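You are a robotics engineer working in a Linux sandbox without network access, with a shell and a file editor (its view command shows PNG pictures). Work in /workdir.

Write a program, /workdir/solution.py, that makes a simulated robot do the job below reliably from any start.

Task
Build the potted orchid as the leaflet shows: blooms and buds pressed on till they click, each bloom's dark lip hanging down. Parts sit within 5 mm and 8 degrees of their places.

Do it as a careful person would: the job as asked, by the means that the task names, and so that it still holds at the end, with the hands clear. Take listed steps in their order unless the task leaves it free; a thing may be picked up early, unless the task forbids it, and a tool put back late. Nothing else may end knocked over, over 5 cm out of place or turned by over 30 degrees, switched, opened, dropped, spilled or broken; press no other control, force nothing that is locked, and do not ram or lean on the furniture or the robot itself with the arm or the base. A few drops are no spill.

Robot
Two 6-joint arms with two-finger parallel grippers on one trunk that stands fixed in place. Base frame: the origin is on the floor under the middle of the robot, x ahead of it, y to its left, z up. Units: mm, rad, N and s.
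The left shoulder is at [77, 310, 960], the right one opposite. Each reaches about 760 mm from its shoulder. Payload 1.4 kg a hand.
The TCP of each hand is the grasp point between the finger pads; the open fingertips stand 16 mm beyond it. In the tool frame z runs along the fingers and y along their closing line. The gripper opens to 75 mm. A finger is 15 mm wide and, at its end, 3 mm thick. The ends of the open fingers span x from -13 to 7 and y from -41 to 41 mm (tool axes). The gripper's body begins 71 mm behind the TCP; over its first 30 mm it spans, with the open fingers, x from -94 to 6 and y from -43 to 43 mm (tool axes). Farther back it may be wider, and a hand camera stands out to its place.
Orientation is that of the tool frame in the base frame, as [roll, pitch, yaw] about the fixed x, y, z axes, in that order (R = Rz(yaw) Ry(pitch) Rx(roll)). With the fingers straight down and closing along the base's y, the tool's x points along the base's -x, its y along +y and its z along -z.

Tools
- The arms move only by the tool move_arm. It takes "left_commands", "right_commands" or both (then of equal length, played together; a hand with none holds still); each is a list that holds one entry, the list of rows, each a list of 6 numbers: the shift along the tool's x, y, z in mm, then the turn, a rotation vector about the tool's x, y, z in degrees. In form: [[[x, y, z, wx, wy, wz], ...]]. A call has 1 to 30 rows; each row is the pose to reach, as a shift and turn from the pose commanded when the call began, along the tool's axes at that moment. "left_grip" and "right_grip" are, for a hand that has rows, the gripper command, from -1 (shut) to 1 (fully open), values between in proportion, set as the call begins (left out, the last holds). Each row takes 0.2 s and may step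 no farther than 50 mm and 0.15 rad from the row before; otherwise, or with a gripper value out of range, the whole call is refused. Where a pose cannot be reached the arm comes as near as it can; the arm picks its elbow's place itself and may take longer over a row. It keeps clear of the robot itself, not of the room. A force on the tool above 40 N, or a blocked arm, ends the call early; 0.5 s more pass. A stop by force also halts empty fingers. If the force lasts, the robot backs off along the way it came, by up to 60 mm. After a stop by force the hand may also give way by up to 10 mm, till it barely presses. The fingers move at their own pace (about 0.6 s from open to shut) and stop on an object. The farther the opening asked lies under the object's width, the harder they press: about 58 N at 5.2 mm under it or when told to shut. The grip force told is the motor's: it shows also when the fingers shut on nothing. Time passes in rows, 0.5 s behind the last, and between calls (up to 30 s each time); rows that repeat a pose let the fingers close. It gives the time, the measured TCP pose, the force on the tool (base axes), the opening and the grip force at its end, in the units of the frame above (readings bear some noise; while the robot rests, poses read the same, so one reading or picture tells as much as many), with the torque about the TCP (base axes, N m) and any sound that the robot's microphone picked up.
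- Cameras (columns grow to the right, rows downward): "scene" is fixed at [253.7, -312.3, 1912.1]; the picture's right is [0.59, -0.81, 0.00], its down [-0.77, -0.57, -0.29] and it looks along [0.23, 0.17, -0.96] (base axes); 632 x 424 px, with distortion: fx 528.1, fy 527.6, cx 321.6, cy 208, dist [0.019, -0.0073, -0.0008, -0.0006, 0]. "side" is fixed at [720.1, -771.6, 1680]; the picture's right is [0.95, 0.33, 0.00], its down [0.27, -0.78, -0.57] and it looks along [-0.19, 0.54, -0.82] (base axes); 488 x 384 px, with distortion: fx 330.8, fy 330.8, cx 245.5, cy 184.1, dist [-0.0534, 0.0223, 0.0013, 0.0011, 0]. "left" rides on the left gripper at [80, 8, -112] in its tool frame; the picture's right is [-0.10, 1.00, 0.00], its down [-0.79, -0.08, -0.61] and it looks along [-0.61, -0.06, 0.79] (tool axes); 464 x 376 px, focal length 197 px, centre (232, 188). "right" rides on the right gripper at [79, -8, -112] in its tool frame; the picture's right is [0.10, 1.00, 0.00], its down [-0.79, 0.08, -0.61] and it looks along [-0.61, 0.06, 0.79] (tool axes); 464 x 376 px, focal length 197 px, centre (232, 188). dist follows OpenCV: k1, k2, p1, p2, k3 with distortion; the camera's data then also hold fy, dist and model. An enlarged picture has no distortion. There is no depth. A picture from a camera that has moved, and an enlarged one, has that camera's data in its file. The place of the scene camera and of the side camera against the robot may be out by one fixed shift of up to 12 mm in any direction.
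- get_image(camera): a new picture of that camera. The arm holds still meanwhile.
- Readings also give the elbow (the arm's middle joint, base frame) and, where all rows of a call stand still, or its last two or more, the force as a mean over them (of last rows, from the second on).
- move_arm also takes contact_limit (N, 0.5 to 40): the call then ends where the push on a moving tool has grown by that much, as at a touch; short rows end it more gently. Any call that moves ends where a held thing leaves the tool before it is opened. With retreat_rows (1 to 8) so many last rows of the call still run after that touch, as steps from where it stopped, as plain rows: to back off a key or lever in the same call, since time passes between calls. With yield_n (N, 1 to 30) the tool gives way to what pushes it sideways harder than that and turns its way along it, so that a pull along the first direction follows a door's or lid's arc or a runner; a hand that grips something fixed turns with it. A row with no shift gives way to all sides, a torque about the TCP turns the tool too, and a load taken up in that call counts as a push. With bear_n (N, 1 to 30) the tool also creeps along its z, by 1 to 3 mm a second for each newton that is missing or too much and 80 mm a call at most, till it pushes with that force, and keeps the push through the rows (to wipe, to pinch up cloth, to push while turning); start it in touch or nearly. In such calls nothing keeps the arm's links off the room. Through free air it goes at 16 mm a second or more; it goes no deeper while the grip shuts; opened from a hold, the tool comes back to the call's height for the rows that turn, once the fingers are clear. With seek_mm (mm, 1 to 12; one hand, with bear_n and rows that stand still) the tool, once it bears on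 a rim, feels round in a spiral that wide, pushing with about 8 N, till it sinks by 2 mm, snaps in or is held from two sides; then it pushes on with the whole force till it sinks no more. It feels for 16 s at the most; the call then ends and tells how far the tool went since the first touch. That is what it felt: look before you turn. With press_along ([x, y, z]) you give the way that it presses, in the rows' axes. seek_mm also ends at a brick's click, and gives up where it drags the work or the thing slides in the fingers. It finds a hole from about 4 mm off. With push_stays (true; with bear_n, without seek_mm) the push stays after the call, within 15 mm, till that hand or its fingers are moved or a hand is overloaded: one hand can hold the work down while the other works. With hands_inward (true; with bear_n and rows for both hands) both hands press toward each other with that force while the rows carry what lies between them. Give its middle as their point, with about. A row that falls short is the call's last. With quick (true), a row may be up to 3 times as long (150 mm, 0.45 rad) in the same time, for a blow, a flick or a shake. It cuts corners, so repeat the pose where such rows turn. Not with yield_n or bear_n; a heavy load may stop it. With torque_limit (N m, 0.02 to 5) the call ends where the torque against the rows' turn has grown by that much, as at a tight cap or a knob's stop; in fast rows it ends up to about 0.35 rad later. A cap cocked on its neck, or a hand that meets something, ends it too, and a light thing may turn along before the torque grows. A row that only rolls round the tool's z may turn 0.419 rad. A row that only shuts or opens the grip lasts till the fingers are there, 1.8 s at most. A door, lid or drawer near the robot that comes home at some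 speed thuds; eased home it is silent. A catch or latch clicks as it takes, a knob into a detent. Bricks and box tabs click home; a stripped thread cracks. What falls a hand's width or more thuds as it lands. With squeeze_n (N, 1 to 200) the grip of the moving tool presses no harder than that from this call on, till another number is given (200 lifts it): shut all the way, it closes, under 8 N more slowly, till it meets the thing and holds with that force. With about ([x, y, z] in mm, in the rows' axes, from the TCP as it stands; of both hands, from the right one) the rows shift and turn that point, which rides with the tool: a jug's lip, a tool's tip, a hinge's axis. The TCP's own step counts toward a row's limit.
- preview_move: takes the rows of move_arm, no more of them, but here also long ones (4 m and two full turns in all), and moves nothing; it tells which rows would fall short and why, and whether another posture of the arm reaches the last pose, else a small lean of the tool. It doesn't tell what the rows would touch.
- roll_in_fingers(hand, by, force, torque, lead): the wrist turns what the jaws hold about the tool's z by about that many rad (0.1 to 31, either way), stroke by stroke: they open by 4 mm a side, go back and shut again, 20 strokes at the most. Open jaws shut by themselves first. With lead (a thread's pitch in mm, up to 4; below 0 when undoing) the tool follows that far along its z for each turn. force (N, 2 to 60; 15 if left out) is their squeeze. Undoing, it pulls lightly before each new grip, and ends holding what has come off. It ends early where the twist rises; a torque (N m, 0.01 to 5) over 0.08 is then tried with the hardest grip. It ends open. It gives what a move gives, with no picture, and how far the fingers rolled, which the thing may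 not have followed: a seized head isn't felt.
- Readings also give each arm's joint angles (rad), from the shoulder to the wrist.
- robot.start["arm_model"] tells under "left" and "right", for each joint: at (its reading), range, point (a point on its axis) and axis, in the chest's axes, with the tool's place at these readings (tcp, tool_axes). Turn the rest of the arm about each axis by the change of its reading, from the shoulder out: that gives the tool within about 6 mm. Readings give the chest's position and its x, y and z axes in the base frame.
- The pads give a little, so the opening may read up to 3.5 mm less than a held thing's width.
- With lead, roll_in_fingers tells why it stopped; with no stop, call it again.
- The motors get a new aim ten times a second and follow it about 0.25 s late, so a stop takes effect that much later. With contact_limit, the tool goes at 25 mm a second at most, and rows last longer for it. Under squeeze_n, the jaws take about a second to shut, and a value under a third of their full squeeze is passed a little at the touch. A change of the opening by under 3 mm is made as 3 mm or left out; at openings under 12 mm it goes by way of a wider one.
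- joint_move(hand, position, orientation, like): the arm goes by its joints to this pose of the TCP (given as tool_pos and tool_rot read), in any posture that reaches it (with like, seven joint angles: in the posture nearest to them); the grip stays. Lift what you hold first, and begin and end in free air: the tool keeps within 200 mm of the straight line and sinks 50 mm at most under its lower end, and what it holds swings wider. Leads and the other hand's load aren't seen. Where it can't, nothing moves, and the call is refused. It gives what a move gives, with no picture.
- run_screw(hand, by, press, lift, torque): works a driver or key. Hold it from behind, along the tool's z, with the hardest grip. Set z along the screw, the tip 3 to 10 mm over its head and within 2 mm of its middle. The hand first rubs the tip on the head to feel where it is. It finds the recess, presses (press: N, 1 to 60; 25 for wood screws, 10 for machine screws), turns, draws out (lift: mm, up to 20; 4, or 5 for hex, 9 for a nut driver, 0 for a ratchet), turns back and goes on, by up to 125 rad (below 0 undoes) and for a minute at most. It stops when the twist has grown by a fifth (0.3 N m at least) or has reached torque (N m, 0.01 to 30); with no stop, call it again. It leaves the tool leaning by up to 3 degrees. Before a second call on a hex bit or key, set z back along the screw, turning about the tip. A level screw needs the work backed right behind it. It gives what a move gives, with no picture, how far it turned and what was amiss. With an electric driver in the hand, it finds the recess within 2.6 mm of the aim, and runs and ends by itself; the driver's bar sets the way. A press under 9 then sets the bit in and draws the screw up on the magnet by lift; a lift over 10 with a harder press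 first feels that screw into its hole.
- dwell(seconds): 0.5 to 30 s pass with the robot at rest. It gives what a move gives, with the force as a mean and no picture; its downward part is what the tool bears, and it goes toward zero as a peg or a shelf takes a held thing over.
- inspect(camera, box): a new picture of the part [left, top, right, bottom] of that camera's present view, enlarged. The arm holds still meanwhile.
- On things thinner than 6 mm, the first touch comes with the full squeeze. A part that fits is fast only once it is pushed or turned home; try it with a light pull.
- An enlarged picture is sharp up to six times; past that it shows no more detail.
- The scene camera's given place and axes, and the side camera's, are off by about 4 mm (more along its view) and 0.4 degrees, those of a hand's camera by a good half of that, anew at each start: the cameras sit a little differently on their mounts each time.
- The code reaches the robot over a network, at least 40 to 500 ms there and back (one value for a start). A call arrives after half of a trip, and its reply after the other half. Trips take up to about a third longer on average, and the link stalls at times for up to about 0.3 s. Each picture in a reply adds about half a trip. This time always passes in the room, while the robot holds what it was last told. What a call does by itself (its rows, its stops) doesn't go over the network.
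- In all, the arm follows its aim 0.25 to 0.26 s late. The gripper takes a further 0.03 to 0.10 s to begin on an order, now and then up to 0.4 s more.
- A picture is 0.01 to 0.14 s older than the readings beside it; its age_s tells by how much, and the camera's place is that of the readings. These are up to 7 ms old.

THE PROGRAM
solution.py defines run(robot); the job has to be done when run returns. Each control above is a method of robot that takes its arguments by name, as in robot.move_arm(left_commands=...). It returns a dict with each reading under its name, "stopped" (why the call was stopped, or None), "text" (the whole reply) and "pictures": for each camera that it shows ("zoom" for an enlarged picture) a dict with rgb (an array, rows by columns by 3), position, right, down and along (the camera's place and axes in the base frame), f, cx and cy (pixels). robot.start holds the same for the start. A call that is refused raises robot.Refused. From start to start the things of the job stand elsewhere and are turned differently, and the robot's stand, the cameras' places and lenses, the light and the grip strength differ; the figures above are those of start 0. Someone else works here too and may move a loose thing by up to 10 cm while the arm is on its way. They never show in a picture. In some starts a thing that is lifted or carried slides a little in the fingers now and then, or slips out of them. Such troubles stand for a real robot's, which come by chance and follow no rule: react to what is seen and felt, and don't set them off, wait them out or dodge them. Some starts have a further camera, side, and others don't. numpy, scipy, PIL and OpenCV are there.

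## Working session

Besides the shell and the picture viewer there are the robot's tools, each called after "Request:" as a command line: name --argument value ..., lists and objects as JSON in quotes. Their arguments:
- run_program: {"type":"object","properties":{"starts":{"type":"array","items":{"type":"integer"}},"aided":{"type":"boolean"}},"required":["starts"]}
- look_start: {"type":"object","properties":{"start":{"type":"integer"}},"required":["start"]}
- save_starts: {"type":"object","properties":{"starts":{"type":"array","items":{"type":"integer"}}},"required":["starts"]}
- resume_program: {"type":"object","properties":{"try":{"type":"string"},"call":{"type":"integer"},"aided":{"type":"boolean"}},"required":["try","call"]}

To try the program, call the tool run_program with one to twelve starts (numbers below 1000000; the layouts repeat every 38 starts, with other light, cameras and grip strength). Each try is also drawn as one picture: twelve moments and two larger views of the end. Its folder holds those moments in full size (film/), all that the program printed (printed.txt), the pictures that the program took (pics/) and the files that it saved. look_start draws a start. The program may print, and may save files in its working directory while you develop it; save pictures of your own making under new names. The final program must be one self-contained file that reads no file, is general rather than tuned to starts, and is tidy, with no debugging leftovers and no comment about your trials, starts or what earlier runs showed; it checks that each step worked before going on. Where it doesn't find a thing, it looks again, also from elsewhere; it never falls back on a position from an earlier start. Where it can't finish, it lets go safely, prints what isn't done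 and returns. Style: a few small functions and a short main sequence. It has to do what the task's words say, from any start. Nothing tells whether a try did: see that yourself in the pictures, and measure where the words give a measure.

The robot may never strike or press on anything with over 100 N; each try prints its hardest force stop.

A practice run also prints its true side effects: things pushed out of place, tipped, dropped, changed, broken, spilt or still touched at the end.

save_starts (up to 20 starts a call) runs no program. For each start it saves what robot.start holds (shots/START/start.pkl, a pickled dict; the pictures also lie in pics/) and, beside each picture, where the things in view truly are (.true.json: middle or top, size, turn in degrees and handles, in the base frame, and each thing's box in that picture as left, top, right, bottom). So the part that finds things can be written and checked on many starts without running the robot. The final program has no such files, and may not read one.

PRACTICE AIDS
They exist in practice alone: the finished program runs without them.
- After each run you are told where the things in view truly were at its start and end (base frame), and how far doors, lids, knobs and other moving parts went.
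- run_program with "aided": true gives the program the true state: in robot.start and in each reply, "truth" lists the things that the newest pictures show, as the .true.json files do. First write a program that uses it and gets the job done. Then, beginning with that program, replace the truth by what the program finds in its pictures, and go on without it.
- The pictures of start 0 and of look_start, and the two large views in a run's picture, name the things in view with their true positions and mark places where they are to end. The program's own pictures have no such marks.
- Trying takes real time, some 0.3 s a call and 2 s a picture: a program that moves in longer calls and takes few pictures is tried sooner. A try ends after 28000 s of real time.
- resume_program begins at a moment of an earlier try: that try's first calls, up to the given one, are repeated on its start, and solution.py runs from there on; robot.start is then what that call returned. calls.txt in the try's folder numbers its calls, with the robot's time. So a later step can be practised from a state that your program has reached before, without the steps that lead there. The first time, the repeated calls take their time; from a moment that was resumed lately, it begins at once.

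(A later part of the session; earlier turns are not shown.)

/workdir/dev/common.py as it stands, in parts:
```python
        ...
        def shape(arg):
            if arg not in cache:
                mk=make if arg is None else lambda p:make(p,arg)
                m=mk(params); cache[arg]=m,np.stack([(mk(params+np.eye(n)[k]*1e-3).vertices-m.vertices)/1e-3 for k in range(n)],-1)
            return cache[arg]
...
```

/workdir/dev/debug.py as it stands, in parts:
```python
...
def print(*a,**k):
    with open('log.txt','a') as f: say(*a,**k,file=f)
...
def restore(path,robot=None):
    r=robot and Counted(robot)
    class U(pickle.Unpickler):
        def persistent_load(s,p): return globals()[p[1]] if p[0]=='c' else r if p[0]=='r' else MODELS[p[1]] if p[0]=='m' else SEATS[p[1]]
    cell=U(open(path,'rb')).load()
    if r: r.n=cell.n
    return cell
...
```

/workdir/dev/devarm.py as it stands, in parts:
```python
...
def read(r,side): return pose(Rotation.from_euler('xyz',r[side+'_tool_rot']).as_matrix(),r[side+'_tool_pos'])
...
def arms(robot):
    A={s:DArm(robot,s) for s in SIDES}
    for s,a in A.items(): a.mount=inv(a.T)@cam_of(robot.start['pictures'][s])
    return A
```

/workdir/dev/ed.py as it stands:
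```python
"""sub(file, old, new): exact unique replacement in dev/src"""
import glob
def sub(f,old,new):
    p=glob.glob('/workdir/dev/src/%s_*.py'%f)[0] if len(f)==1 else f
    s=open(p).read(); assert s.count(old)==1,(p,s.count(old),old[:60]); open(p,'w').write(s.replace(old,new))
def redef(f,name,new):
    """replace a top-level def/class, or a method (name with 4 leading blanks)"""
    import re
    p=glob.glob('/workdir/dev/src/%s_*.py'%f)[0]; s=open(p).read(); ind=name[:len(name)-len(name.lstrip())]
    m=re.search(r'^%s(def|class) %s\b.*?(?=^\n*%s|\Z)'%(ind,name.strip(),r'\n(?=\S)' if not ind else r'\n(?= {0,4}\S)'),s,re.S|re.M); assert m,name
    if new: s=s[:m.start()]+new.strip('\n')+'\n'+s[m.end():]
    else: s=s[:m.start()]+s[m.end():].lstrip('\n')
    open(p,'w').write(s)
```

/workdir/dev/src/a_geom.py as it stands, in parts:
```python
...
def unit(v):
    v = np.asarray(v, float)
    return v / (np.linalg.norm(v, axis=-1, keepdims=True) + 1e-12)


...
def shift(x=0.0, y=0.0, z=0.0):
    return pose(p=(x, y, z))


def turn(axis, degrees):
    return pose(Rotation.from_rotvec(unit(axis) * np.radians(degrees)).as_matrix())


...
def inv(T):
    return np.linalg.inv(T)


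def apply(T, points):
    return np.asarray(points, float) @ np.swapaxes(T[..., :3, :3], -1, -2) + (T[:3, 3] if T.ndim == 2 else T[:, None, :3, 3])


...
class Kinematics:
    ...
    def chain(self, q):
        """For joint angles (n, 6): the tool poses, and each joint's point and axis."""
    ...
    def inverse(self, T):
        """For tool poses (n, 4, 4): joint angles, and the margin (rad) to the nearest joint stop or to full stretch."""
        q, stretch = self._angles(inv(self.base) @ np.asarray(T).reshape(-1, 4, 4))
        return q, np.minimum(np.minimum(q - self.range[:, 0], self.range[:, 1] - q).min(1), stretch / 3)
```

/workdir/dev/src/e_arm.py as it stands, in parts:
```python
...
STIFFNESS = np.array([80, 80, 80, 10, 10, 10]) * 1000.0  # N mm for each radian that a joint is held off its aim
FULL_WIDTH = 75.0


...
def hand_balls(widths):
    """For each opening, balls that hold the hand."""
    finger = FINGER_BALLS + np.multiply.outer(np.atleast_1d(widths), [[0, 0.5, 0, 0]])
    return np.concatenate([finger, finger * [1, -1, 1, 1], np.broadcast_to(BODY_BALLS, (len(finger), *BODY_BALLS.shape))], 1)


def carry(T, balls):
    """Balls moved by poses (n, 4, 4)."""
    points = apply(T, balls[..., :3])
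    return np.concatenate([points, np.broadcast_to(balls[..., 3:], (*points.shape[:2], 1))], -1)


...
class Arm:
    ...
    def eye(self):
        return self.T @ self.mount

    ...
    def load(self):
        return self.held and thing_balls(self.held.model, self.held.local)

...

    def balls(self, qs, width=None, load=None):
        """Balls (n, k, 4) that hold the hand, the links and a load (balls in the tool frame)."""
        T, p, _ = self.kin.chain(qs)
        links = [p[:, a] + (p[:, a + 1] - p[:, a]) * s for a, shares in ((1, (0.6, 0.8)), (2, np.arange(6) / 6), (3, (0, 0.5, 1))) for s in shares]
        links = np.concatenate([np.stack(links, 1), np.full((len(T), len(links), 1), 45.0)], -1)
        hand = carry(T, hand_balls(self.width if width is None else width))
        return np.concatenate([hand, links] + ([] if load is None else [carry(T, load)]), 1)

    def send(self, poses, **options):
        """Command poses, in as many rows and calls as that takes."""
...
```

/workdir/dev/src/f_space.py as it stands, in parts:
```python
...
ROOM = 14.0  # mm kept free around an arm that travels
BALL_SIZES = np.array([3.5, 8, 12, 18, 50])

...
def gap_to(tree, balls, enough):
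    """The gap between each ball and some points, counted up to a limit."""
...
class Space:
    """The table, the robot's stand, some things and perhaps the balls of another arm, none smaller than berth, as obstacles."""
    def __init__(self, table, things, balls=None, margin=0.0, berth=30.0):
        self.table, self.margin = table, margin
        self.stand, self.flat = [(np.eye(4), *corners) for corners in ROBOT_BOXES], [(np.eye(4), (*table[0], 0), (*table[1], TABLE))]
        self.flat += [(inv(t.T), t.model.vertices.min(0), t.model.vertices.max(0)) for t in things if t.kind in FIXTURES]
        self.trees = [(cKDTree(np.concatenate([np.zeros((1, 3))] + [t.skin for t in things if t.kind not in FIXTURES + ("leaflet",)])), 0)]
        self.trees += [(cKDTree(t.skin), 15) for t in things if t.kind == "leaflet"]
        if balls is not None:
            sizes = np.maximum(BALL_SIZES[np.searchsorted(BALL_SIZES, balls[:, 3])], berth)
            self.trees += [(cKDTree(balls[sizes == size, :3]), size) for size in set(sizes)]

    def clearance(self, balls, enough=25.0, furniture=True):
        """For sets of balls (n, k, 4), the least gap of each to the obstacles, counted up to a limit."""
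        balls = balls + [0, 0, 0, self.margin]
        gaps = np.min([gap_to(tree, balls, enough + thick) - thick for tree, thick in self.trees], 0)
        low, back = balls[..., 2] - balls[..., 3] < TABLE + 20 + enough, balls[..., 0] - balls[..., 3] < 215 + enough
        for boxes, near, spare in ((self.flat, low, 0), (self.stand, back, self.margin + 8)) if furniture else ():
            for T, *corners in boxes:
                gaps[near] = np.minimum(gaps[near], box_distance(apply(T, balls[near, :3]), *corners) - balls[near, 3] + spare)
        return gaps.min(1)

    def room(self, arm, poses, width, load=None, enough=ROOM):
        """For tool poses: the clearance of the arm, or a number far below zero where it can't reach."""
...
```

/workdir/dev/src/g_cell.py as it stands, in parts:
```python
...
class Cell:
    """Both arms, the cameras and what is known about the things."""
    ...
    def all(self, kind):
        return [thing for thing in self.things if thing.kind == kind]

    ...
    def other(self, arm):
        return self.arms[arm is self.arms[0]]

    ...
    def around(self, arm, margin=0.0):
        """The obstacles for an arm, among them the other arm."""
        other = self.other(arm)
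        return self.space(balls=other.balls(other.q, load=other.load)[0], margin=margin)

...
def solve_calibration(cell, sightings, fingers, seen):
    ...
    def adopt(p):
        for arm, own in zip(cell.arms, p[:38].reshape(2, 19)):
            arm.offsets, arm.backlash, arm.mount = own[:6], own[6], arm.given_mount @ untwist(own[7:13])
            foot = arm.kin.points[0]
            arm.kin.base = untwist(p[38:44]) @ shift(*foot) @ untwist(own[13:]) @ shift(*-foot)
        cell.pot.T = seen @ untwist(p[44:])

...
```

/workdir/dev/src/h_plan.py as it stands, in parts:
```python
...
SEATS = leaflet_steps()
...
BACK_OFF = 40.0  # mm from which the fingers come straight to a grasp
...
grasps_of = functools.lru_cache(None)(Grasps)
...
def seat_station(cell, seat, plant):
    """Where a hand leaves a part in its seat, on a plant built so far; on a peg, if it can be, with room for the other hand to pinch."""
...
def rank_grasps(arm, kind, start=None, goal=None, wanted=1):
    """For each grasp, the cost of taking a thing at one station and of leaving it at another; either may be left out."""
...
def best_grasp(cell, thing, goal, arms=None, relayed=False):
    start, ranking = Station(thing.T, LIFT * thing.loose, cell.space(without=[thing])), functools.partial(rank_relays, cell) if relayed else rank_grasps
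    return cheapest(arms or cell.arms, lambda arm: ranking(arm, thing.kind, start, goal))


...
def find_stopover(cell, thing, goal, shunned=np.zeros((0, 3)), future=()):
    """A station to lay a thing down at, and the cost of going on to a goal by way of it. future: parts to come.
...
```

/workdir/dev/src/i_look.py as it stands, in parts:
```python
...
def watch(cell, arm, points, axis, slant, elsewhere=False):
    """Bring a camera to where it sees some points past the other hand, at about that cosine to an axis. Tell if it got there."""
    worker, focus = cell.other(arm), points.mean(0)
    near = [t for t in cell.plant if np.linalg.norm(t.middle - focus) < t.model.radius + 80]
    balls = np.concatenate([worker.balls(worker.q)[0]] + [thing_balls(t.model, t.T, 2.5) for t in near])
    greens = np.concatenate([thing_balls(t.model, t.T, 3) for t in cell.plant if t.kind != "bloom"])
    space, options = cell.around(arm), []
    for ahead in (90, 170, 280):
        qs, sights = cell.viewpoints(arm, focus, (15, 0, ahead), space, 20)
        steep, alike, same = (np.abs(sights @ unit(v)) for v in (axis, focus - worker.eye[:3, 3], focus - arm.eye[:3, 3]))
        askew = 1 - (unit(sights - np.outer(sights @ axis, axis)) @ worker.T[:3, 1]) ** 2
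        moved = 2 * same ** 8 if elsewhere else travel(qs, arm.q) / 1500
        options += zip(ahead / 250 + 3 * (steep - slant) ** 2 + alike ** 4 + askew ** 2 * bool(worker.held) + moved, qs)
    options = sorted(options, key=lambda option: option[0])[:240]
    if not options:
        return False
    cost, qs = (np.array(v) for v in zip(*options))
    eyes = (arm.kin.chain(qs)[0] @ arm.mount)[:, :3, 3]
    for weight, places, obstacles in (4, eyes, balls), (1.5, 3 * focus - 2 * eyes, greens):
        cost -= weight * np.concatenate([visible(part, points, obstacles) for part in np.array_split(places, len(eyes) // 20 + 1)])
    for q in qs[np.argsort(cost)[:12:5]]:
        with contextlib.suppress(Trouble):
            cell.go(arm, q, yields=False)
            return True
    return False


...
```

```bash
cd /workdir; sed -n '/^class Kinematics/,$p' dev/src/a_geom.py | head -50; cat > /tmp/t8.py <<'E'
exec(open('/workdir/dev/common.py').read())
_,start=pickle.load(open('/workdir/runs/039_start5/probe.pkl','rb')); data,free=pickle.load(open('/tmp/probe.pkl','rb'))
class F: pass
r=F(); r.start=start; cell=Cell(r); arms={a.side:a for a in cell.arms}
def frames(arm,q):
    T,p,ax=arm.kin.chain(q); T,p,ax=T[0],p[0],ax[0]; out=[]
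    for i in (1,2,3):
        u=p[i+1]-p[i]; u=unit(u-ax[i]*(u@ax[i])); M=np.eye(4); M[:3,0],M[:3,2],M[:3,1],M[:3,3]=u,ax[i],np.cross(ax[i],u),p[i]; out.append(M)
    M=np.eye(4); M[:3,0],M[:3,2],M[:3,1],M[:3,3]=T[:3,2],ax[4],np.cross(ax[4],T[:3,2]),p[4]; out.append(M)
    return np.array(out+[T])
A0=arms['left']; q=data[0][1]; Fm=frames(A0,q); T,p,ax=A0.kin.chain(q)
for i in range(5): print(i,apply(inv(Fm[i]),np.r_[p[0],T[0,:3,3][None]]).round().tolist())
FA=[];FB=[]
for side,qA,q0,q1,sh in data:
    A=arms[side];B=cell.other(A); FA.append(frames(A,qA)); FB.append(frames(B,(q0+q1)/2))
n=len(FA)
for side,qA,q0 in free:
    A=arms[side];B=cell.other(A); FA.append(frames(A,qA)); FB.append(frames(B,q0))
pickle.dump((np.array(FA),np.array(FB),n),open('/tmp/fr.pkl','wb'))
E
python /tmp/t8.py
```

```text
class Kinematics:
    """One arm: a turntable, three parallel joints and a wrist whose last two axes meet."""

    JOINTS = [0, 1, 3, 4, 5, 6]

    def __init__(self, start, side):
        model, chest = start["arm_model"][side], np.array(start["chest position"])
        self.at = np.array(model["at"])[self.JOINTS]
        self.range = np.array(model["range"])[self.JOINTS]
        self.points = np.array(model["point"])[self.JOINTS] + chest
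        self.axes = unit(np.array(model["axis"])[self.JOINTS])
        tool_axes = Rotation.from_matrix(np.array(model["tool_axes"]).T).as_matrix()
        self.tool = pose(tool_axes, np.array(model["tcp"]) + chest)
        p, a = self.points, self.axes
        wrist = p[4] + a[4] * ((p[5] - p[4]) @ a[4])
        self.wrist_in_tool = apply(inv(self.tool), wrist)
        ahead = np.cross(a[1], Z)
        plane = [complex((v - p[0]) @ ahead, v[2]) for v in (p[1], p[2], p[3], wrist)]
        self.shoulder, self.links = plane[0], np.diff(plane)
        self.base, self.offset = np.eye(4), np.zeros(6)
        self.offset = self.at - self._angles(self.tool[None])[0][0]

    def chain(self, q):
        """For joint angles (n, 6): the tool poses, and each joint's point and axis."""
        q = np.atleast_2d(q)
        T = np.tile(self.base, (len(q), 1, 1))
        points, axes = [], []
        for i in range(6):
            points.append(T[:, :3, :3] @ self.points[i] + T[:, :3, 3])
            axes.append(T[:, :3, :3] @ self.axes[i])
            step = np.tile(np.eye(4), (len(q), 1, 1))
            step[:, :3, :3] = Rotation.from_rotvec(np.outer(q[:, i] - self.at[i], self.axes[i])).as_matrix()
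            step[:, :3, 3] = self.points[i] - step[:, :3, :3] @ self.points[i]
            T = T @ step
        return T @ self.tool, np.stack(points, 1), np.stack(axes, 1)

    def forward(self, q):
        return self.chain(q)[0][0]

    def _angles(self, T):
        w = T[:, :3, :3] @ self.wrist_in_tool + T[:, :3, 3]
        flat = (w[:, 0] - self.points[0, 0]) + 1j * (w[:, 1] - self.points[0, 1])
        heading = np.angle(flat)
        ahead = np.c_[np.cos(heading), np.sin(heading), 0 * heading]
        left = np.cross(Z, ahead)
        z = T[:, :3, 2]
        pitch = np.arctan2(z[:, 2], np.sum(z * ahead, 1))
        lean = np.arcsin(np.clip(np.sum(z * left, 1), -1, 1))
        up = Z * np.cos(pitch)[:, None] - ahead * np.sin(pitch)[:, None]
        roll = np.arctan2(np.sum(T[:, :3, 1] * up, 1), -np.sum(T[:, :3, 0] * up, 1))
0 [[-43.0, -13.0, -0.0], [0.0, -0.0, 0.0], [264.0, -0.0, -0.0], [123.0, 209.0, -0.0], [72.0, 276.0, -0.0], [24.0, 254.0, -2.0], [-98.0, 310.0, 33.0]]
1 [[160.0, 263.0, 0.0], [147.0, 219.0, 0.0], [0.0, 0.0, 0.0], [252.0, 0.0, -0.0], [336.0, 6.0, 0.0], [345.0, 58.0, -2.0], [459.0, 128.0, 33.0]]
2 [[-74.0, 268.0, 0.0], [-90.0, 226.0, 0.0], [-252.0, 17.0, 0.0], [-0.0, 0.0, -0.0], [84.0, 0.0, 0.0], [96.0, 51.0, -2.0], [215.0, 113.0, 33.0]]
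3 [[-13.0, -1.0, -311.0], [-47.0, -3.0, -281.0], [-287.0, -19.0, -173.0], [-74.0, -5.0, -39.0], [0.0, -0.0, 0.0], [35.0, 0.0, -39.0], [166.0, 44.0, -38.0]]
4 [[-52.0, -271.0, -179.0], [-54.0, -241.0, -213.0], [-67.0, -133.0, -454.0], [-49.0, 0.0, -240.0], [-43.0, 39.0, -166.0], [-44.0, -0.0, -131.0], [0.0, -0.0, 0.0]]
```

```bash
cd /workdir; cat > /tmp/t9.py <<'E'
import pickle,numpy as np,sys
from scipy.optimize import least_squares
np.set_printoptions(precision=0,suppress=True,linewidth=200)
FA,FB,n=pickle.load(open('/tmp/fr.pkl','rb'))
def seg(p1,q1,p2,q2):
    d1,d2,r=q1-p1,q2-p2,p1-p2
    a,e,f,c,b=[(u*v).sum(-1) for u,v in((d1,d1),(d2,d2),(d2,r),(d1,r),(d1,d2))]
    a=a+1e-9;e=e+1e-9
    s=np.clip((b*f-c*e)/(a*e-b*b+1e-6),0,1); t=np.clip((b*s+f)/e,0,1); s=np.clip((b*t-c)/a,0,1)
    return np.linalg.norm(r+d1*s[...,None]-d2*t[...,None],axis=-1)
caps=[(0,(0,0,0),(264,0,0),60),(1,(0,0,0),(252,0,0),60),(1,(0,30,0),(100,30,0),55),(2,(0,0,0),(84,0,0),55),(3,(0,0,0),(35,0,-39),50),(4,(-44,0,-131),(-44,0,-90),35),(4,(-20,0,-70),(0,0,-10),10)]
fi=[c[0] for c in caps]; x0=np.array([[*c[1],*c[2],c[3]] for c in caps],float)
def gaps(x):
    x=x.reshape(-1,7)
    P=[[np.einsum('ncij,cj->nci',F[:,fi,:3,:3],x[:,k:k+3])+F[:,fi,:3,3] for k in(0,3)] for F in(FA,FB)]
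    return (seg(P[0][0][:,:,None],P[0][1][:,:,None],P[1][0][:,None],P[1][1][:,None])-x[:,6][:,None]-x[:,6][None]).reshape(len(FA),-1)
def res(x):
    g=gaps(x).min(1); return np.r_[g[:n],np.minimum(g[n:],0),(x-x0.ravel())*0.03]
x=x0.ravel()
for fs in 10,4,2: x=least_squares(res,x,loss='soft_l1' if fs>2 else 'cauchy',f_scale=fs,max_nfev=40).x
print(np.c_[fi,x.reshape(-1,7)]); g=gaps(x); m=g.min(1)
print(np.percentile(m[:n],[0,2,10,25,50,75,90,98,100]),np.percentile(m[n:],[0,1,3,10]))
from collections import Counter
print(Counter(tuple(sorted(map(int,divmod(k,len(caps))))) for k in g[:n].argmin(1)))
E
python /tmp/t9.py
```

```text
Traceback (most recent call last):
  File "/tmp/t9.py", line 20, in <module>
    for fs in 10,4,2: x=least_squares(res,x,loss='soft_l1' if fs>2 else 'cauchy',f_scale=fs,max_nfev=40).x
                        ~~~~~~~~~~~~~^^^^^^^^^^^^^^^^^^^^^^^^^^^^^^^^^^^^^^^^^^^^^^^^^^^^^^^^^^^^^^^^^^^
  File "/tmp/t9.py", line 18, in res
    g=gaps(x).min(1); return np.r_[g[:n],np.minimum(g[n:],0),(x-x0.ravel())*0.03]
      ~~~~^^^
  File "/tmp/t9.py", line 15, in gaps
    P=[[np.einsum('ncij,cj->nci',F[:,fi,:3,:3],x[:,k:k+3])+F[:,fi,:3,3] for k in(0,3)] for F in(FA,FB)]
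        ~~~~~~~~~~~~~~~~~~~~~~~~~~~~~~~~~~~~~~~~~~~~~~~~~~^~~~~~~~~~~~~
ValueError: operands could not be broadcast together with shapes (664,7,3) (7,664,3) 
```

```bash
cd /workdir; sed -i 's/F\[:,fi,:3,:3\]/F[:,fi][:,:,:3,:3]/; s/F\[:,fi,:3,3\]/F[:,fi][:,:,:3,3]/' /tmp/t9.py; python /tmp/t9.py
```

```text
[[   0.    9.   30.  -51.  334.  -11.   31.   48.]
 [   1.   -2.  -64.  -30.  264.   -4.   13.   46.]
 [   1.   11.   28. -113.   84.   66.    5.   -5.]
 [   2.   45.   14.    5.   81.  -23.   -1.   46.]
 [   3.   -8.   11.   -7.    7.   -7.  -39.   34.]
 [   4.   93.    3. -130.  -91.   38.  -69.    2.]
 [   4.  -61.   -8.  -90.  -11.    2.  -36.   35.]]
[-48. -22. -10.  -2.   1.   8.  15.  26.  36.] [-25. -10.  -8.  -1.]
Counter({(3, 6): 60, (3, 5): 54, (1, 6): 39, (4, 6): 26, (1, 3): 22, (1, 5): 20, (4, 5): 17, (1, 4): 15, (3, 3): 13, (0, 3): 9, (3, 4): 7, (0, 5): 6, (1, 1): 5, (0, 6): 4, (0, 1): 2, (2, 6): 2, (4, 4): 2, (6, 6): 1, (2, 3): 1})
```

```bash
cd /workdir; cat > /tmp/t9.py <<'E'
exec(open('/workdir/dev/common.py').read())
np.set_printoptions(precision=0,suppress=True,linewidth=200)
FA,FB,n=pickle.load(open('/tmp/fr.pkl','rb'))
def seg(p1,q1,p2,q2):
    d1,d2,r=q1-p1,q2-p2,p1-p2
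    a,e,f,c,b=[(u*v).sum(-1) for u,v in((d1,d1),(d2,d2),(d2,r),(d1,r),(d1,d2))]
    a=a+1e-9;e=e+1e-9
    s=np.clip((b*f-c*e)/(a*e-b*b+1e-6),0,1); t=np.clip((b*s+f)/e,0,1); s=np.clip((b*t-c)/a,0,1)
    return np.linalg.norm(r+d1*s[...,None]-d2*t[...,None],axis=-1)
H=hand_balls(45)[0]; H=H[(H[:,3]>5)&(H[:,3]<30)|(H[:,2]>12)]; H=H[[i for i,h in enumerate(H) if h[3]!=11 or h[0] in(-85,-3) and abs(h[1]) in(35,7) or abs(h[1])==35]]; print(len(H))
HA,HB=[apply(F[:,4],H[:,:3]) for F in (FA,FB)]
caps=eval(sys.argv[1])
fi=[c[0] for c in caps]; x0=np.array([[*c[1],*c[2],c[3]] for c in caps],float)
def gaps(x):
    m=x[-1]; x=x[:-1].reshape(-1,7)
    P=[[np.einsum('ncij,cj->nci',F[:,fi][:,:,:3,:3],x[:,k:k+3])+F[:,fi][:,:,:3,3] for k in(0,3)] for F in(FA,FB)]
    ll=(seg(P[0][0][:,:,None],P[0][1][:,:,None],P[1][0][:,None],P[1][1][:,None])-x[:,6][:,None]-x[:,6][None]); out=[]
    for (p,q),h in (P[0],HB),(P[1],HA):
        d=q-p; r=h[:,None]-p[:,:,None]; t=np.clip(np.einsum('nchk,nck->nch',r,d)/((d*d).sum(-1)[...,None]+1e-9),0,1)
        out.append((np.sqrt(((r-t[...,None]*d[:,:,None])**2).sum(-1))-H[:,3]).min(2)-x[:,6]-m)
    return np.concatenate([np.minimum(ll.min(1),ll.min(2)),np.minimum(*out)],1)
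def res(x):
    g=gaps(x).min(1); return np.r_[g[:n],np.minimum(g[n:],0),(x[:-1]-x0.ravel())*0.05]
x=np.r_[x0.ravel(),0]
for fs in 8,3: x=least_squares(res,x,loss='soft_l1' if fs>3 else 'cauchy',f_scale=fs,max_nfev=15,diff_step=None,x_scale=10).x
print(np.c_[fi,x[:-1].reshape(-1,7)],x[-1]); g=gaps(x); m=g.min(1)
print(np.percentile(m[:n],[0,2,10,25,50,75,90,98,100]),np.percentile(m[n:],[0,1,3,10]))
for k in range(g.shape[1]):
    s=g[:n].argmin(1)==k
    if s.any(): print(k%len(caps),'link' if k<len(caps) else 'hand',s.sum(),np.percentile(m[:n][s],[0,10,50,90,100]))
E
export OMP_NUM_THREADS=1
python /tmp/t9.py "[(0,(0,0,0),(264,0,0),50),(1,(0,-50,0),(252,0,0),50),(2,(0,0,0),(84,0,0),48),(3,(0,0,0),(35,0,-39),45),(4,(-44,0,-150),(-44,0,-125),28)]" > /tmp/o1 &
python /tmp/t9.py "[(0,(0,0,0),(264,0,0),50),(1,(0,0,0),(60,-55,0),50),(1,(60,-55,0),(252,0,0),45),(2,(0,0,0),(84,0,0),48),(3,(0,0,10),(0,0,-60),45),(4,(-44,0,-150),(-44,0,-125),28)]" > /tmp/o2; wait; cat /tmp/o1 /tmp/o2
```

```text
81
[[   0.   23. -109.   36.  252.    0.  -30.   68.]
 [   1.   33.  -62.   18.  263.    4.   -7.   42.]
 [   2.   12.   16.   19.   93.  -26.   -4.   32.]
 [   3.  -25.    1.  -23.   17.  -20.  -42.   12.]
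 [   4.  -47.    3. -177.  -20.   -3. -130.   30.]] -1.8253330139958177
[-24. -16. -10.  -4.   0.   4.   9.  17.  32.] [-21. -11.  -1.   9.]
0 link 6 [-15.  -8.   6.  19.  23.]
1 link 35 [-17. -13.   1.  13.  32.]
2 link 18 [-7. -4. -0.  9. 10.]
3 link 1 [3. 3. 3. 3. 3.]
0 hand 9 [-22. -10.  -0.   7.  18.]
1 hand 74 [-16. -10.  -0.  10.  26.]
2 hand 121 [-24.  -9.   0.   7.  15.]
3 hand 22 [-17.  -5.   0.   4.   8.]
4 hand 19 [-17. -13.   1.   3.  15.]
81
[[   0.    3.   -2.  -27.  261.    7.   23.   33.]
 [   1.   35.  -42.  -37.   47.  -56.   26.   50.]
 [   1.   60.  -52.   12.  264.    6.  -16.   35.]
 [   2.   -9.    2.    4.   21.    9.    5.   45.]
 [   3.   -0.    1.   29.   -1.    1.  -28.   33.]
 [   4.  -56.   -2. -173.  -21.    8. -150.   26.]] -2.3292273412675204
[-19. -17.  -9.  -4.   0.   3.   7.  13.  20.] [-15.  -9.   1.  13.]
0 link 2 [0. 0. 1. 2. 2.]
1 link 15 [-18.  -4.  -0.   2.  11.]
2 link 20 [-9. -6. -1.  5. 11.]
3 link 12 [-11.  -9.   0.   6.  11.]
4 link 14 [-12.  -5.   1.   7.   7.]
0 hand 3 [-1. -1. -1. -0.  0.]
1 hand 19 [-16. -11.  -0.   2.  10.]
2 hand 39 [-10.  -5.   1.   8.  20.]
3 hand 38 [-17.  -8.  -0.   8.  13.]
4 hand 130 [-19. -10.  -0.   7.  17.]
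5 hand 13 [-12.  -0.   0.   3.  10.]
```

```bash
cd /workdir; sed -n '/^class Kinematics/,$p' dev/src/a_geom.py | tail -n +51; cat > /tmp/t4.py <<'E'
exec(open('/workdir/dev/common.py').read())
for f in sorted(glob.glob('/workdir/runs/038_start*/c_make_room.pkl')):
    cell=restore(f); print([a.offsets.round(3).tolist() for a in cell.arms])
E
python /tmp/t4.py; for s in 9 5; do grep -B7 "hands can't pass" runs/038_start$s/log.txt | grep "take\|locate\|find_meeting\|build_step #" | cut -c1-200; done
```

```text
        l1, l2, l3 = np.abs(self.links)
        d = np.abs(flat) + 1j * w[:, 2] - l3 * np.exp(1j * pitch) - self.shoulder
        cosine = (np.abs(d) ** 2 - l1 ** 2 - l2 ** 2) / (2 * l1 * l2)
        bend = np.arccos(np.clip(cosine, -1, 1))
        upper = np.angle(d) + np.arctan2(l2 * np.sin(bend), l1 + l2 * np.cos(bend))
        a, hand = self.axes, self.tool[:3, 2]
        q = np.c_[heading * np.sign(a[0, 2]), -upper, bend, wrap(upper - bend - pitch),
                  lean * np.sign(np.cross(a[4], hand) @ a[3]), roll * np.sign(a[5] @ hand)]
        return q + self.offset, np.where(np.abs(cosine) < 1, bend - 0.15, -0.15 - (np.abs(cosine) - 1))

    def inverse(self, T):
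        """For tool poses (n, 4, 4): joint angles, and the margin (rad) to the nearest joint stop or to full stretch."""
        q, stretch = self._angles(inv(self.base) @ np.asarray(T).reshape(-1, 4, 4))
        return q, np.minimum(np.minimum(q - self.range[:, 0], self.range[:, 1] - q).min(1), stretch / 3)
[[0.015, 0.014, 0.022, -0.111, -0.03, 0.023], [-0.018, 0.014, -0.003, -0.011, 0.018, -0.037]]
[[0.031, 0.005, 0.005, -0.045, -0.006, 0.012], [-0.053, 0.015, 0.009, 0.049, -0.032, -0.002]]
[[0.011, -0.004, 0.021, -0.069, -0.033, 0.007], [-0.024, 0.007, 0.004, 0.015, 0.025, 0.037]]
[[-0.041, 0.025, -0.012, 0.088, -0.016, -0.031], [0.026, 0.002, 0.001, -0.025, -0.016, -0.032]]
   [114|276] take right long leaf tcp in thing [-10.3  -1.2  37.9] z [ 0.95  0.   -0.31] y [-0.  1.  0.] tilt 66
   [117|280] locate True long leaf 0.75 [-8.1  0.  13.9  0.4 12.2 -1.1]
  [117|280] find_meeting right S[480. -97. 794.]
  [1477|2964] take left bud tcp in thing [ 8.3 -3.7 23.3] z [-0.56  0.15 -0.81] y [ 0.26  0.97 -0.  ] tilt 44
  [1479|2967] locate True bud 0.89 [-2.5  0.8  2.6 -0.4 -1.1 -0.1]
  [1479|2967] find_meeting left S[ 477. -307.  967.]
   [522|1000] take right short leaf tcp in thing [-10.2  -0.6  37. ] z [ 0.95  0.01 -0.31] y [-0.01  1.    0.  ] tilt 47
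   [525|1003] locate True short leaf 0.73 [-1.5 -0.1 -1.3 -0.3  4.4  1.5]
  [525|1003] find_meeting right S[492. -78. 793.]
  [554|1069] take right short leaf tcp in thing [-9.4 -0.9 38.4] z [ 0.95 -0.   -0.31] y [ 0.  1. -0.] tilt 45
  [556|1071] locate True short leaf 0.83 [-2.1 -0.3  1.1 -0.5  5.7  0.3]
  [556|1071] find_meeting right S[492. -78. 793.]
  [582|1116] take right short leaf tcp in thing [-10.    0.5  37.5] z [ 0.95 -0.   -0.3 ] y [0. 1. 0.] tilt 46
  [584|1119] locate True short leaf 0.88 [-0.4 -0.2 -1.5 -0.6  4.1  2.1]
  [584|1119] find_meeting right S[492. -78. 793.]
  [610|1168] take right short leaf tcp in thing [-9.1  2.4 38.2] z [ 0.95  0.   -0.3 ] y [-0.  1.  0.] tilt 46
  [612|1171] locate True short leaf 0.76 [-2.   0.2  1.2  0.2  6.1  1.2]
  [612|1171] find_meeting right S[492. -78. 793.]
```

```bash
cd /workdir; python - <<'E'
import sys; sys.path.insert(0,'dev')
from ed import *
redef('e','balls','''    def balls(self, qs, width=None, load=None):
        """Balls (n, k, 4) that hold the hand, the links and a load (balls in the tool frame)."""
        T, p, axes = self.kin.chain(qs)
        elbow = 0.82 * p[:, 2] + 0.18 * p[:, 3] + 0.2 * np.cross(p[:, 3] - p[:, 2], axes[:, 2])
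        spans = (p[:, 1], p[:, 2], (0.6, 0.8, 1)), (elbow, elbow + axes[:, 2], (-28, 28)), (elbow, p[:, 3], (0.2, 0.4, 0.6, 0.8, 1)), (p[:, 3], p[:, 4], (0.5, 1))
        links = np.stack([a + (b - a) * s for a, b, shares in spans for s in shares] + [p[:, 4] + 18 * axes[:, 4]], 1)
        hand = carry(T, hand_balls(self.width if width is None else width))
        return np.concatenate([hand, np.insert(links, 3, LINK, 2)] + ([] if load is None else [carry(T, load)]), 1)
''')
sub('e','FULL_WIDTH = 75.0\n','FULL_WIDTH, LINK = 75.0, 44.0  # the widest opening, and the radius of the links\n')
sub('f','BALL_SIZES = np.array([3.5, 8, 12, 18, 50])','LINK_ROOM = 20.0  # mm more between a link and the other arm, which the robot\'s own guard insists on\nBALL_SIZES = np.array([3.5, 8, 12, 18, 38, LINK])')
sub('f','''        if balls is not None:
            sizes = np.maximum(BALL_SIZES[np.searchsorted(BALL_SIZES, balls[:, 3])], berth)
            self.trees += [(cKDTree(balls[sizes == size, :3]), size) for size in set(sizes)]
''','''        sizes = [] if balls is None else np.maximum(BALL_SIZES[np.searchsorted(BALL_SIZES, balls[:, 3])], berth)
        self.arm = [(cKDTree(balls[sizes == size, :3]), size) for size in set(sizes)]
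''')
sub('f','''        balls = balls + [0, 0, 0, self.margin]
        gaps = np.min([gap_to(tree, balls, enough + thick) - thick for tree, thick in self.trees], 0)
''','''        linked, balls = balls[..., 3] == LINK, balls + [0, 0, 0, self.margin]
        gaps = np.min([gap_to(tree, balls, enough + thick) - thick for tree, thick in self.trees], 0)
        for tree, size in self.arm:
            gaps = np.minimum(gaps, gap_to(tree, balls, enough + size + LINK_ROOM) - size - LINK_ROOM * (linked | (size == LINK)))
        gaps = np.minimum(gaps, enough)
''')
sub('g','''            foot = arm.kin.points[0]
''','''            arm.kin.range, foot = arm.nominal.range + np.c_[own[:6].clip(0, None), own[:6].clip(None, 0)], arm.kin.points[0]
''')
sub('i','''    space, options = cell.around(arm), []
''','''    strokes = [0 * Z, -45 * axis, -BACK_OFF * worker.T[:3, 2]] if worker.held else [0 * Z]
    space, options = cell.space(balls=np.concatenate([worker.balls(worker.q, load=worker.load)[0] + [*way, 0] for way in strokes])), []
''')
E
cat > /tmp/t10.py <<'E'
exec(open('/workdir/dev/common.py').read())
_,start=pickle.load(open('/workdir/runs/039_start5/probe.pkl','rb')); data,free=pickle.load(open('/tmp/probe.pkl','rb'))
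class F: pass
r=F(); r.start=start; cell=Cell(r); arms={a.side:a for a in cell.arms}; g=[]
for side,qA,q0,q1,sh in data:
    A=arms[side];B=cell.other(A); g.append(Space(np.zeros((2,2)),[],A.balls(qA,45)[0],berth=0).clearance(B.balls(q0,45),60,False)[0])
print(np.percentile(g,[0,5,25,50,75,90,95,98,100]))
cell=restore('/workdir/runs/038_start5/c_build_step02.pkl'); seat=SEATS[2]; goal=seat_station(cell,seat,cell.plant); G=grasps_of(seat.kind)
for t in cell.all(seat.kind):
    print(t.middle,best_grasp(cell,t,goal)[::2],best_grasp(cell,t,goal,relayed=True)[::2],find_stopover(cell,t,goal)[0])
for arm in cell.arms:
    c=rank_grasps(arm,seat.kind,goal=goal,wanted=100); print(arm.side,np.isfinite(c).sum())
    for k in np.argsort(c)[:10]:
        P=goal.poses[0]@G.T[k]; PP=np.array([P@shift(z=9)@turn(Y,a)@shift(z=-9) for a in (-12,-7,0,7,12)])
        print(k,c[k].round(2),G.T[k][:3,3].round(),G.T[k][:3,2].round(2),G.T[k][:3,0].round(1),goal.space.room(arm,PP,24,enough=9).round(1),arm.kin.inverse(PP)[1].round(2))
E
python /tmp/t10.py
```

```text
[-37.   -22.66 -10.02  -0.31   8.56  18.19  37.65  50.01  60.  ]
[307.95 -90.1  768.05] (np.float64(inf), np.int64(0)) (np.float64(2.704528463269112), np.int64(1538)) 1.6
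[308.    45.17 768.08] (np.float64(inf), np.int64(0)) (np.float64(2.634552343997922), np.int64(1302)) 1.6
left 33
140 0.3 [-10.  -0.  35.] [ 0.95  0.   -0.31] [-0.3  0.  -1. ] [-5.   3.7  3.4  3.1  2.9] [0.43 0.42 0.41 0.38 0.35]
141 0.3 [-10.  -0.  36.] [ 0.91  0.   -0.41] [-0.4  0.  -0.9] [3.9 3.6 3.4 3.1 3. ] [0.42 0.41 0.38 0.34 0.31]
142 0.3 [-9. -0. 37.] [ 0.87  0.   -0.5 ] [-0.5  0.  -0.9] [3.7 3.5 3.3 3.1 3.1] [0.4  0.38 0.35 0.3  0.26]
20 0.3 [-10.  -0.  38.] [ 0.95  0.   -0.31] [-0.3  0.  -1. ] [-2.   6.7  6.4  6.1  5.9] [0.43 0.43 0.41 0.37 0.35]
567 0.35 [-8. -0. 34.] [ 0.95  0.   -0.31] [-0.3  0.  -1. ] [-6.4  2.4  2.1  1.8  1.5] [0.43 0.42 0.4  0.37 0.35]
570 0.55 [-10.  -0.  38.] [ 0.81  0.   -0.59] [-0.6  0.  -0.8] [3.6 3.5 3.5 3.3 3.2] [0.38 0.36 0.31 0.26 0.21]
566 0.55 [-12.  -0.  35.] [ 0.95  0.   -0.31] [-0.3  0.  -1. ] [-5.   3.7  3.4  3.2  3.2] [0.43 0.43 0.41 0.38 0.35]
569 0.55 [-11.  -0.  37.] [ 0.87  0.   -0.5 ] [-0.5  0.  -0.9] [3.7 3.5 3.4 3.3 3.2] [0.41 0.39 0.35 0.31 0.27]
428 0.55 [-12.  -0.  38.] [ 0.95  0.   -0.31] [-0.3  0.  -1. ] [-2.   6.7  6.4  6.1  6.1] [0.43 0.43 0.41 0.38 0.35]
431 0.55 [-10.  -0.  41.] [ 0.81  0.   -0.59] [-0.6  0.  -0.8] [6.6 6.5 6.4 6.3 6.2] [0.38 0.36 0.31 0.26 0.21]
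right 33
140 0.3 [-10.  -0.  35.] [ 0.95  0.   -0.31] [-0.3  0.  -1. ] [-4.9  3.9  3.6  3.3  3. ] [0.06 0.27 0.55 0.63 0.61]
141 0.3 [-10.  -0.  36.] [ 0.91  0.   -0.41] [-0.4  0.  -0.9] [4.  3.8 3.5 3.2 3.1] [0.31 0.52 0.63 0.6  0.58]
142 0.3 [-9. -0. 37.] [ 0.87  0.   -0.5 ] [-0.5  0.  -0.9] [3.9 3.7 3.4 3.2 3.2] [0.56 0.64 0.61 0.57 0.54]
20 0.3 [-10.  -0.  38.] [ 0.95  0.   -0.31] [-0.3  0.  -1. ] [-1.9  6.9  6.5  6.2  6. ] [0.07 0.28 0.57 0.63 0.61]
567 0.33 [-8. -0. 34.] [ 0.95  0.   -0.31] [-0.3  0.  -1. ] [-6.3  2.5  2.2  1.9  1.6] [0.06 0.27 0.55 0.63 0.6 ]
570 0.55 [-10.  -0.  38.] [ 0.81  0.   -0.59] [-0.6  0.  -0.8] [3.7 3.6 3.6 3.4 3.3] [0.63 0.61 0.58 0.54 0.51]
566 0.55 [-12.  -0.  35.] [ 0.95  0.   -0.31] [-0.3  0.  -1. ] [-4.8  3.9  3.5  3.3  3.3] [0.06 0.26 0.55 0.63 0.61]
569 0.55 [-11.  -0.  37.] [ 0.87  0.   -0.5 ] [-0.5  0.  -0.9] [3.8 3.6 3.5 3.4 3.3] [0.55 0.64 0.61 0.57 0.55]
428 0.55 [-12.  -0.  38.] [ 0.95  0.   -0.31] [-0.3  0.  -1. ] [-1.8  6.9  6.5  6.3  6.2] [0.07 0.27 0.56 0.63 0.61]
431 0.55 [-10.  -0.  41.] [ 0.81  0.   -0.59] [-0.6  0.  -0.8] [6.7 6.6 6.5 6.4 6.3] [0.63 0.61 0.58 0.54 0.51]Traceback (most recent call last):
  File "<stdin>", line 3, in <module>
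  File "/workdir/dev/ed.py", line 10, in redef
    m=re.search(r'^%s(def|class) %s\b.*?(?=^\n*%s|\Z)'%(ind,name.strip(),r'\n(?=\S)' if not ind else r'\n(?= {0,4}\S)'),s,re.S|re.M); assert m,name
                                                                                                                                             ^
AssertionError: balls
```

```bash
cd /workdir && wc -l dev/src/* && cat dev/build.sh && cat dev/ed.py
```

```text
   148 dev/src/a_geom.py
   183 dev/src/b_models.py
   295 dev/src/c_vision.py
   212 dev/src/d_find.py
   230 dev/src/e_arm.py
   139 dev/src/f_space.py
   233 dev/src/g_cell.py
   413 dev/src/h_plan.py
   164 dev/src/i_look.py
   352 dev/src/j_hand.py
    98 dev/src/k_main.py
  2467 total
#!/bin/bash
cd /workdir; cat dev/src/*.py > solution.py
if [ -n "$1" ]; then cat dev/debug.py >> solution.py; for f in "$@"; do cat dev/$f.py >> solution.py; done; fi
python -m py_compile solution.py
"""sub(file, old, new): exact unique replacement in dev/src"""
import glob
def sub(f,old,new):
    p=glob.glob('/workdir/dev/src/%s_*.py'%f)[0] if len(f)==1 else f
    s=open(p).read(); assert s.count(old)==1,(p,s.count(old),old[:60]); open(p,'w').write(s.replace(old,new))
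def redef(f,name,new):
    """replace a top-level def/class, or a method (name with 4 leading blanks)"""
    import re
    p=glob.glob('/workdir/dev/src/%s_*.py'%f)[0]; s=open(p).read(); ind=name[:len(name)-len(name.lstrip())]
    m=re.search(r'^%s(def|class) %s\b.*?(?=^\n*%s|\Z)'%(ind,name.strip(),r'\n(?=\S)' if not ind else r'\n(?= {0,4}\S)'),s,re.S|re.M); assert m,name
    if new: s=s[:m.start()]+new.strip('\n')+'\n'+s[m.end():]
    else: s=s[:m.start()]+s[m.end():].lstrip('\n')
    open(p,'w').write(s)
```

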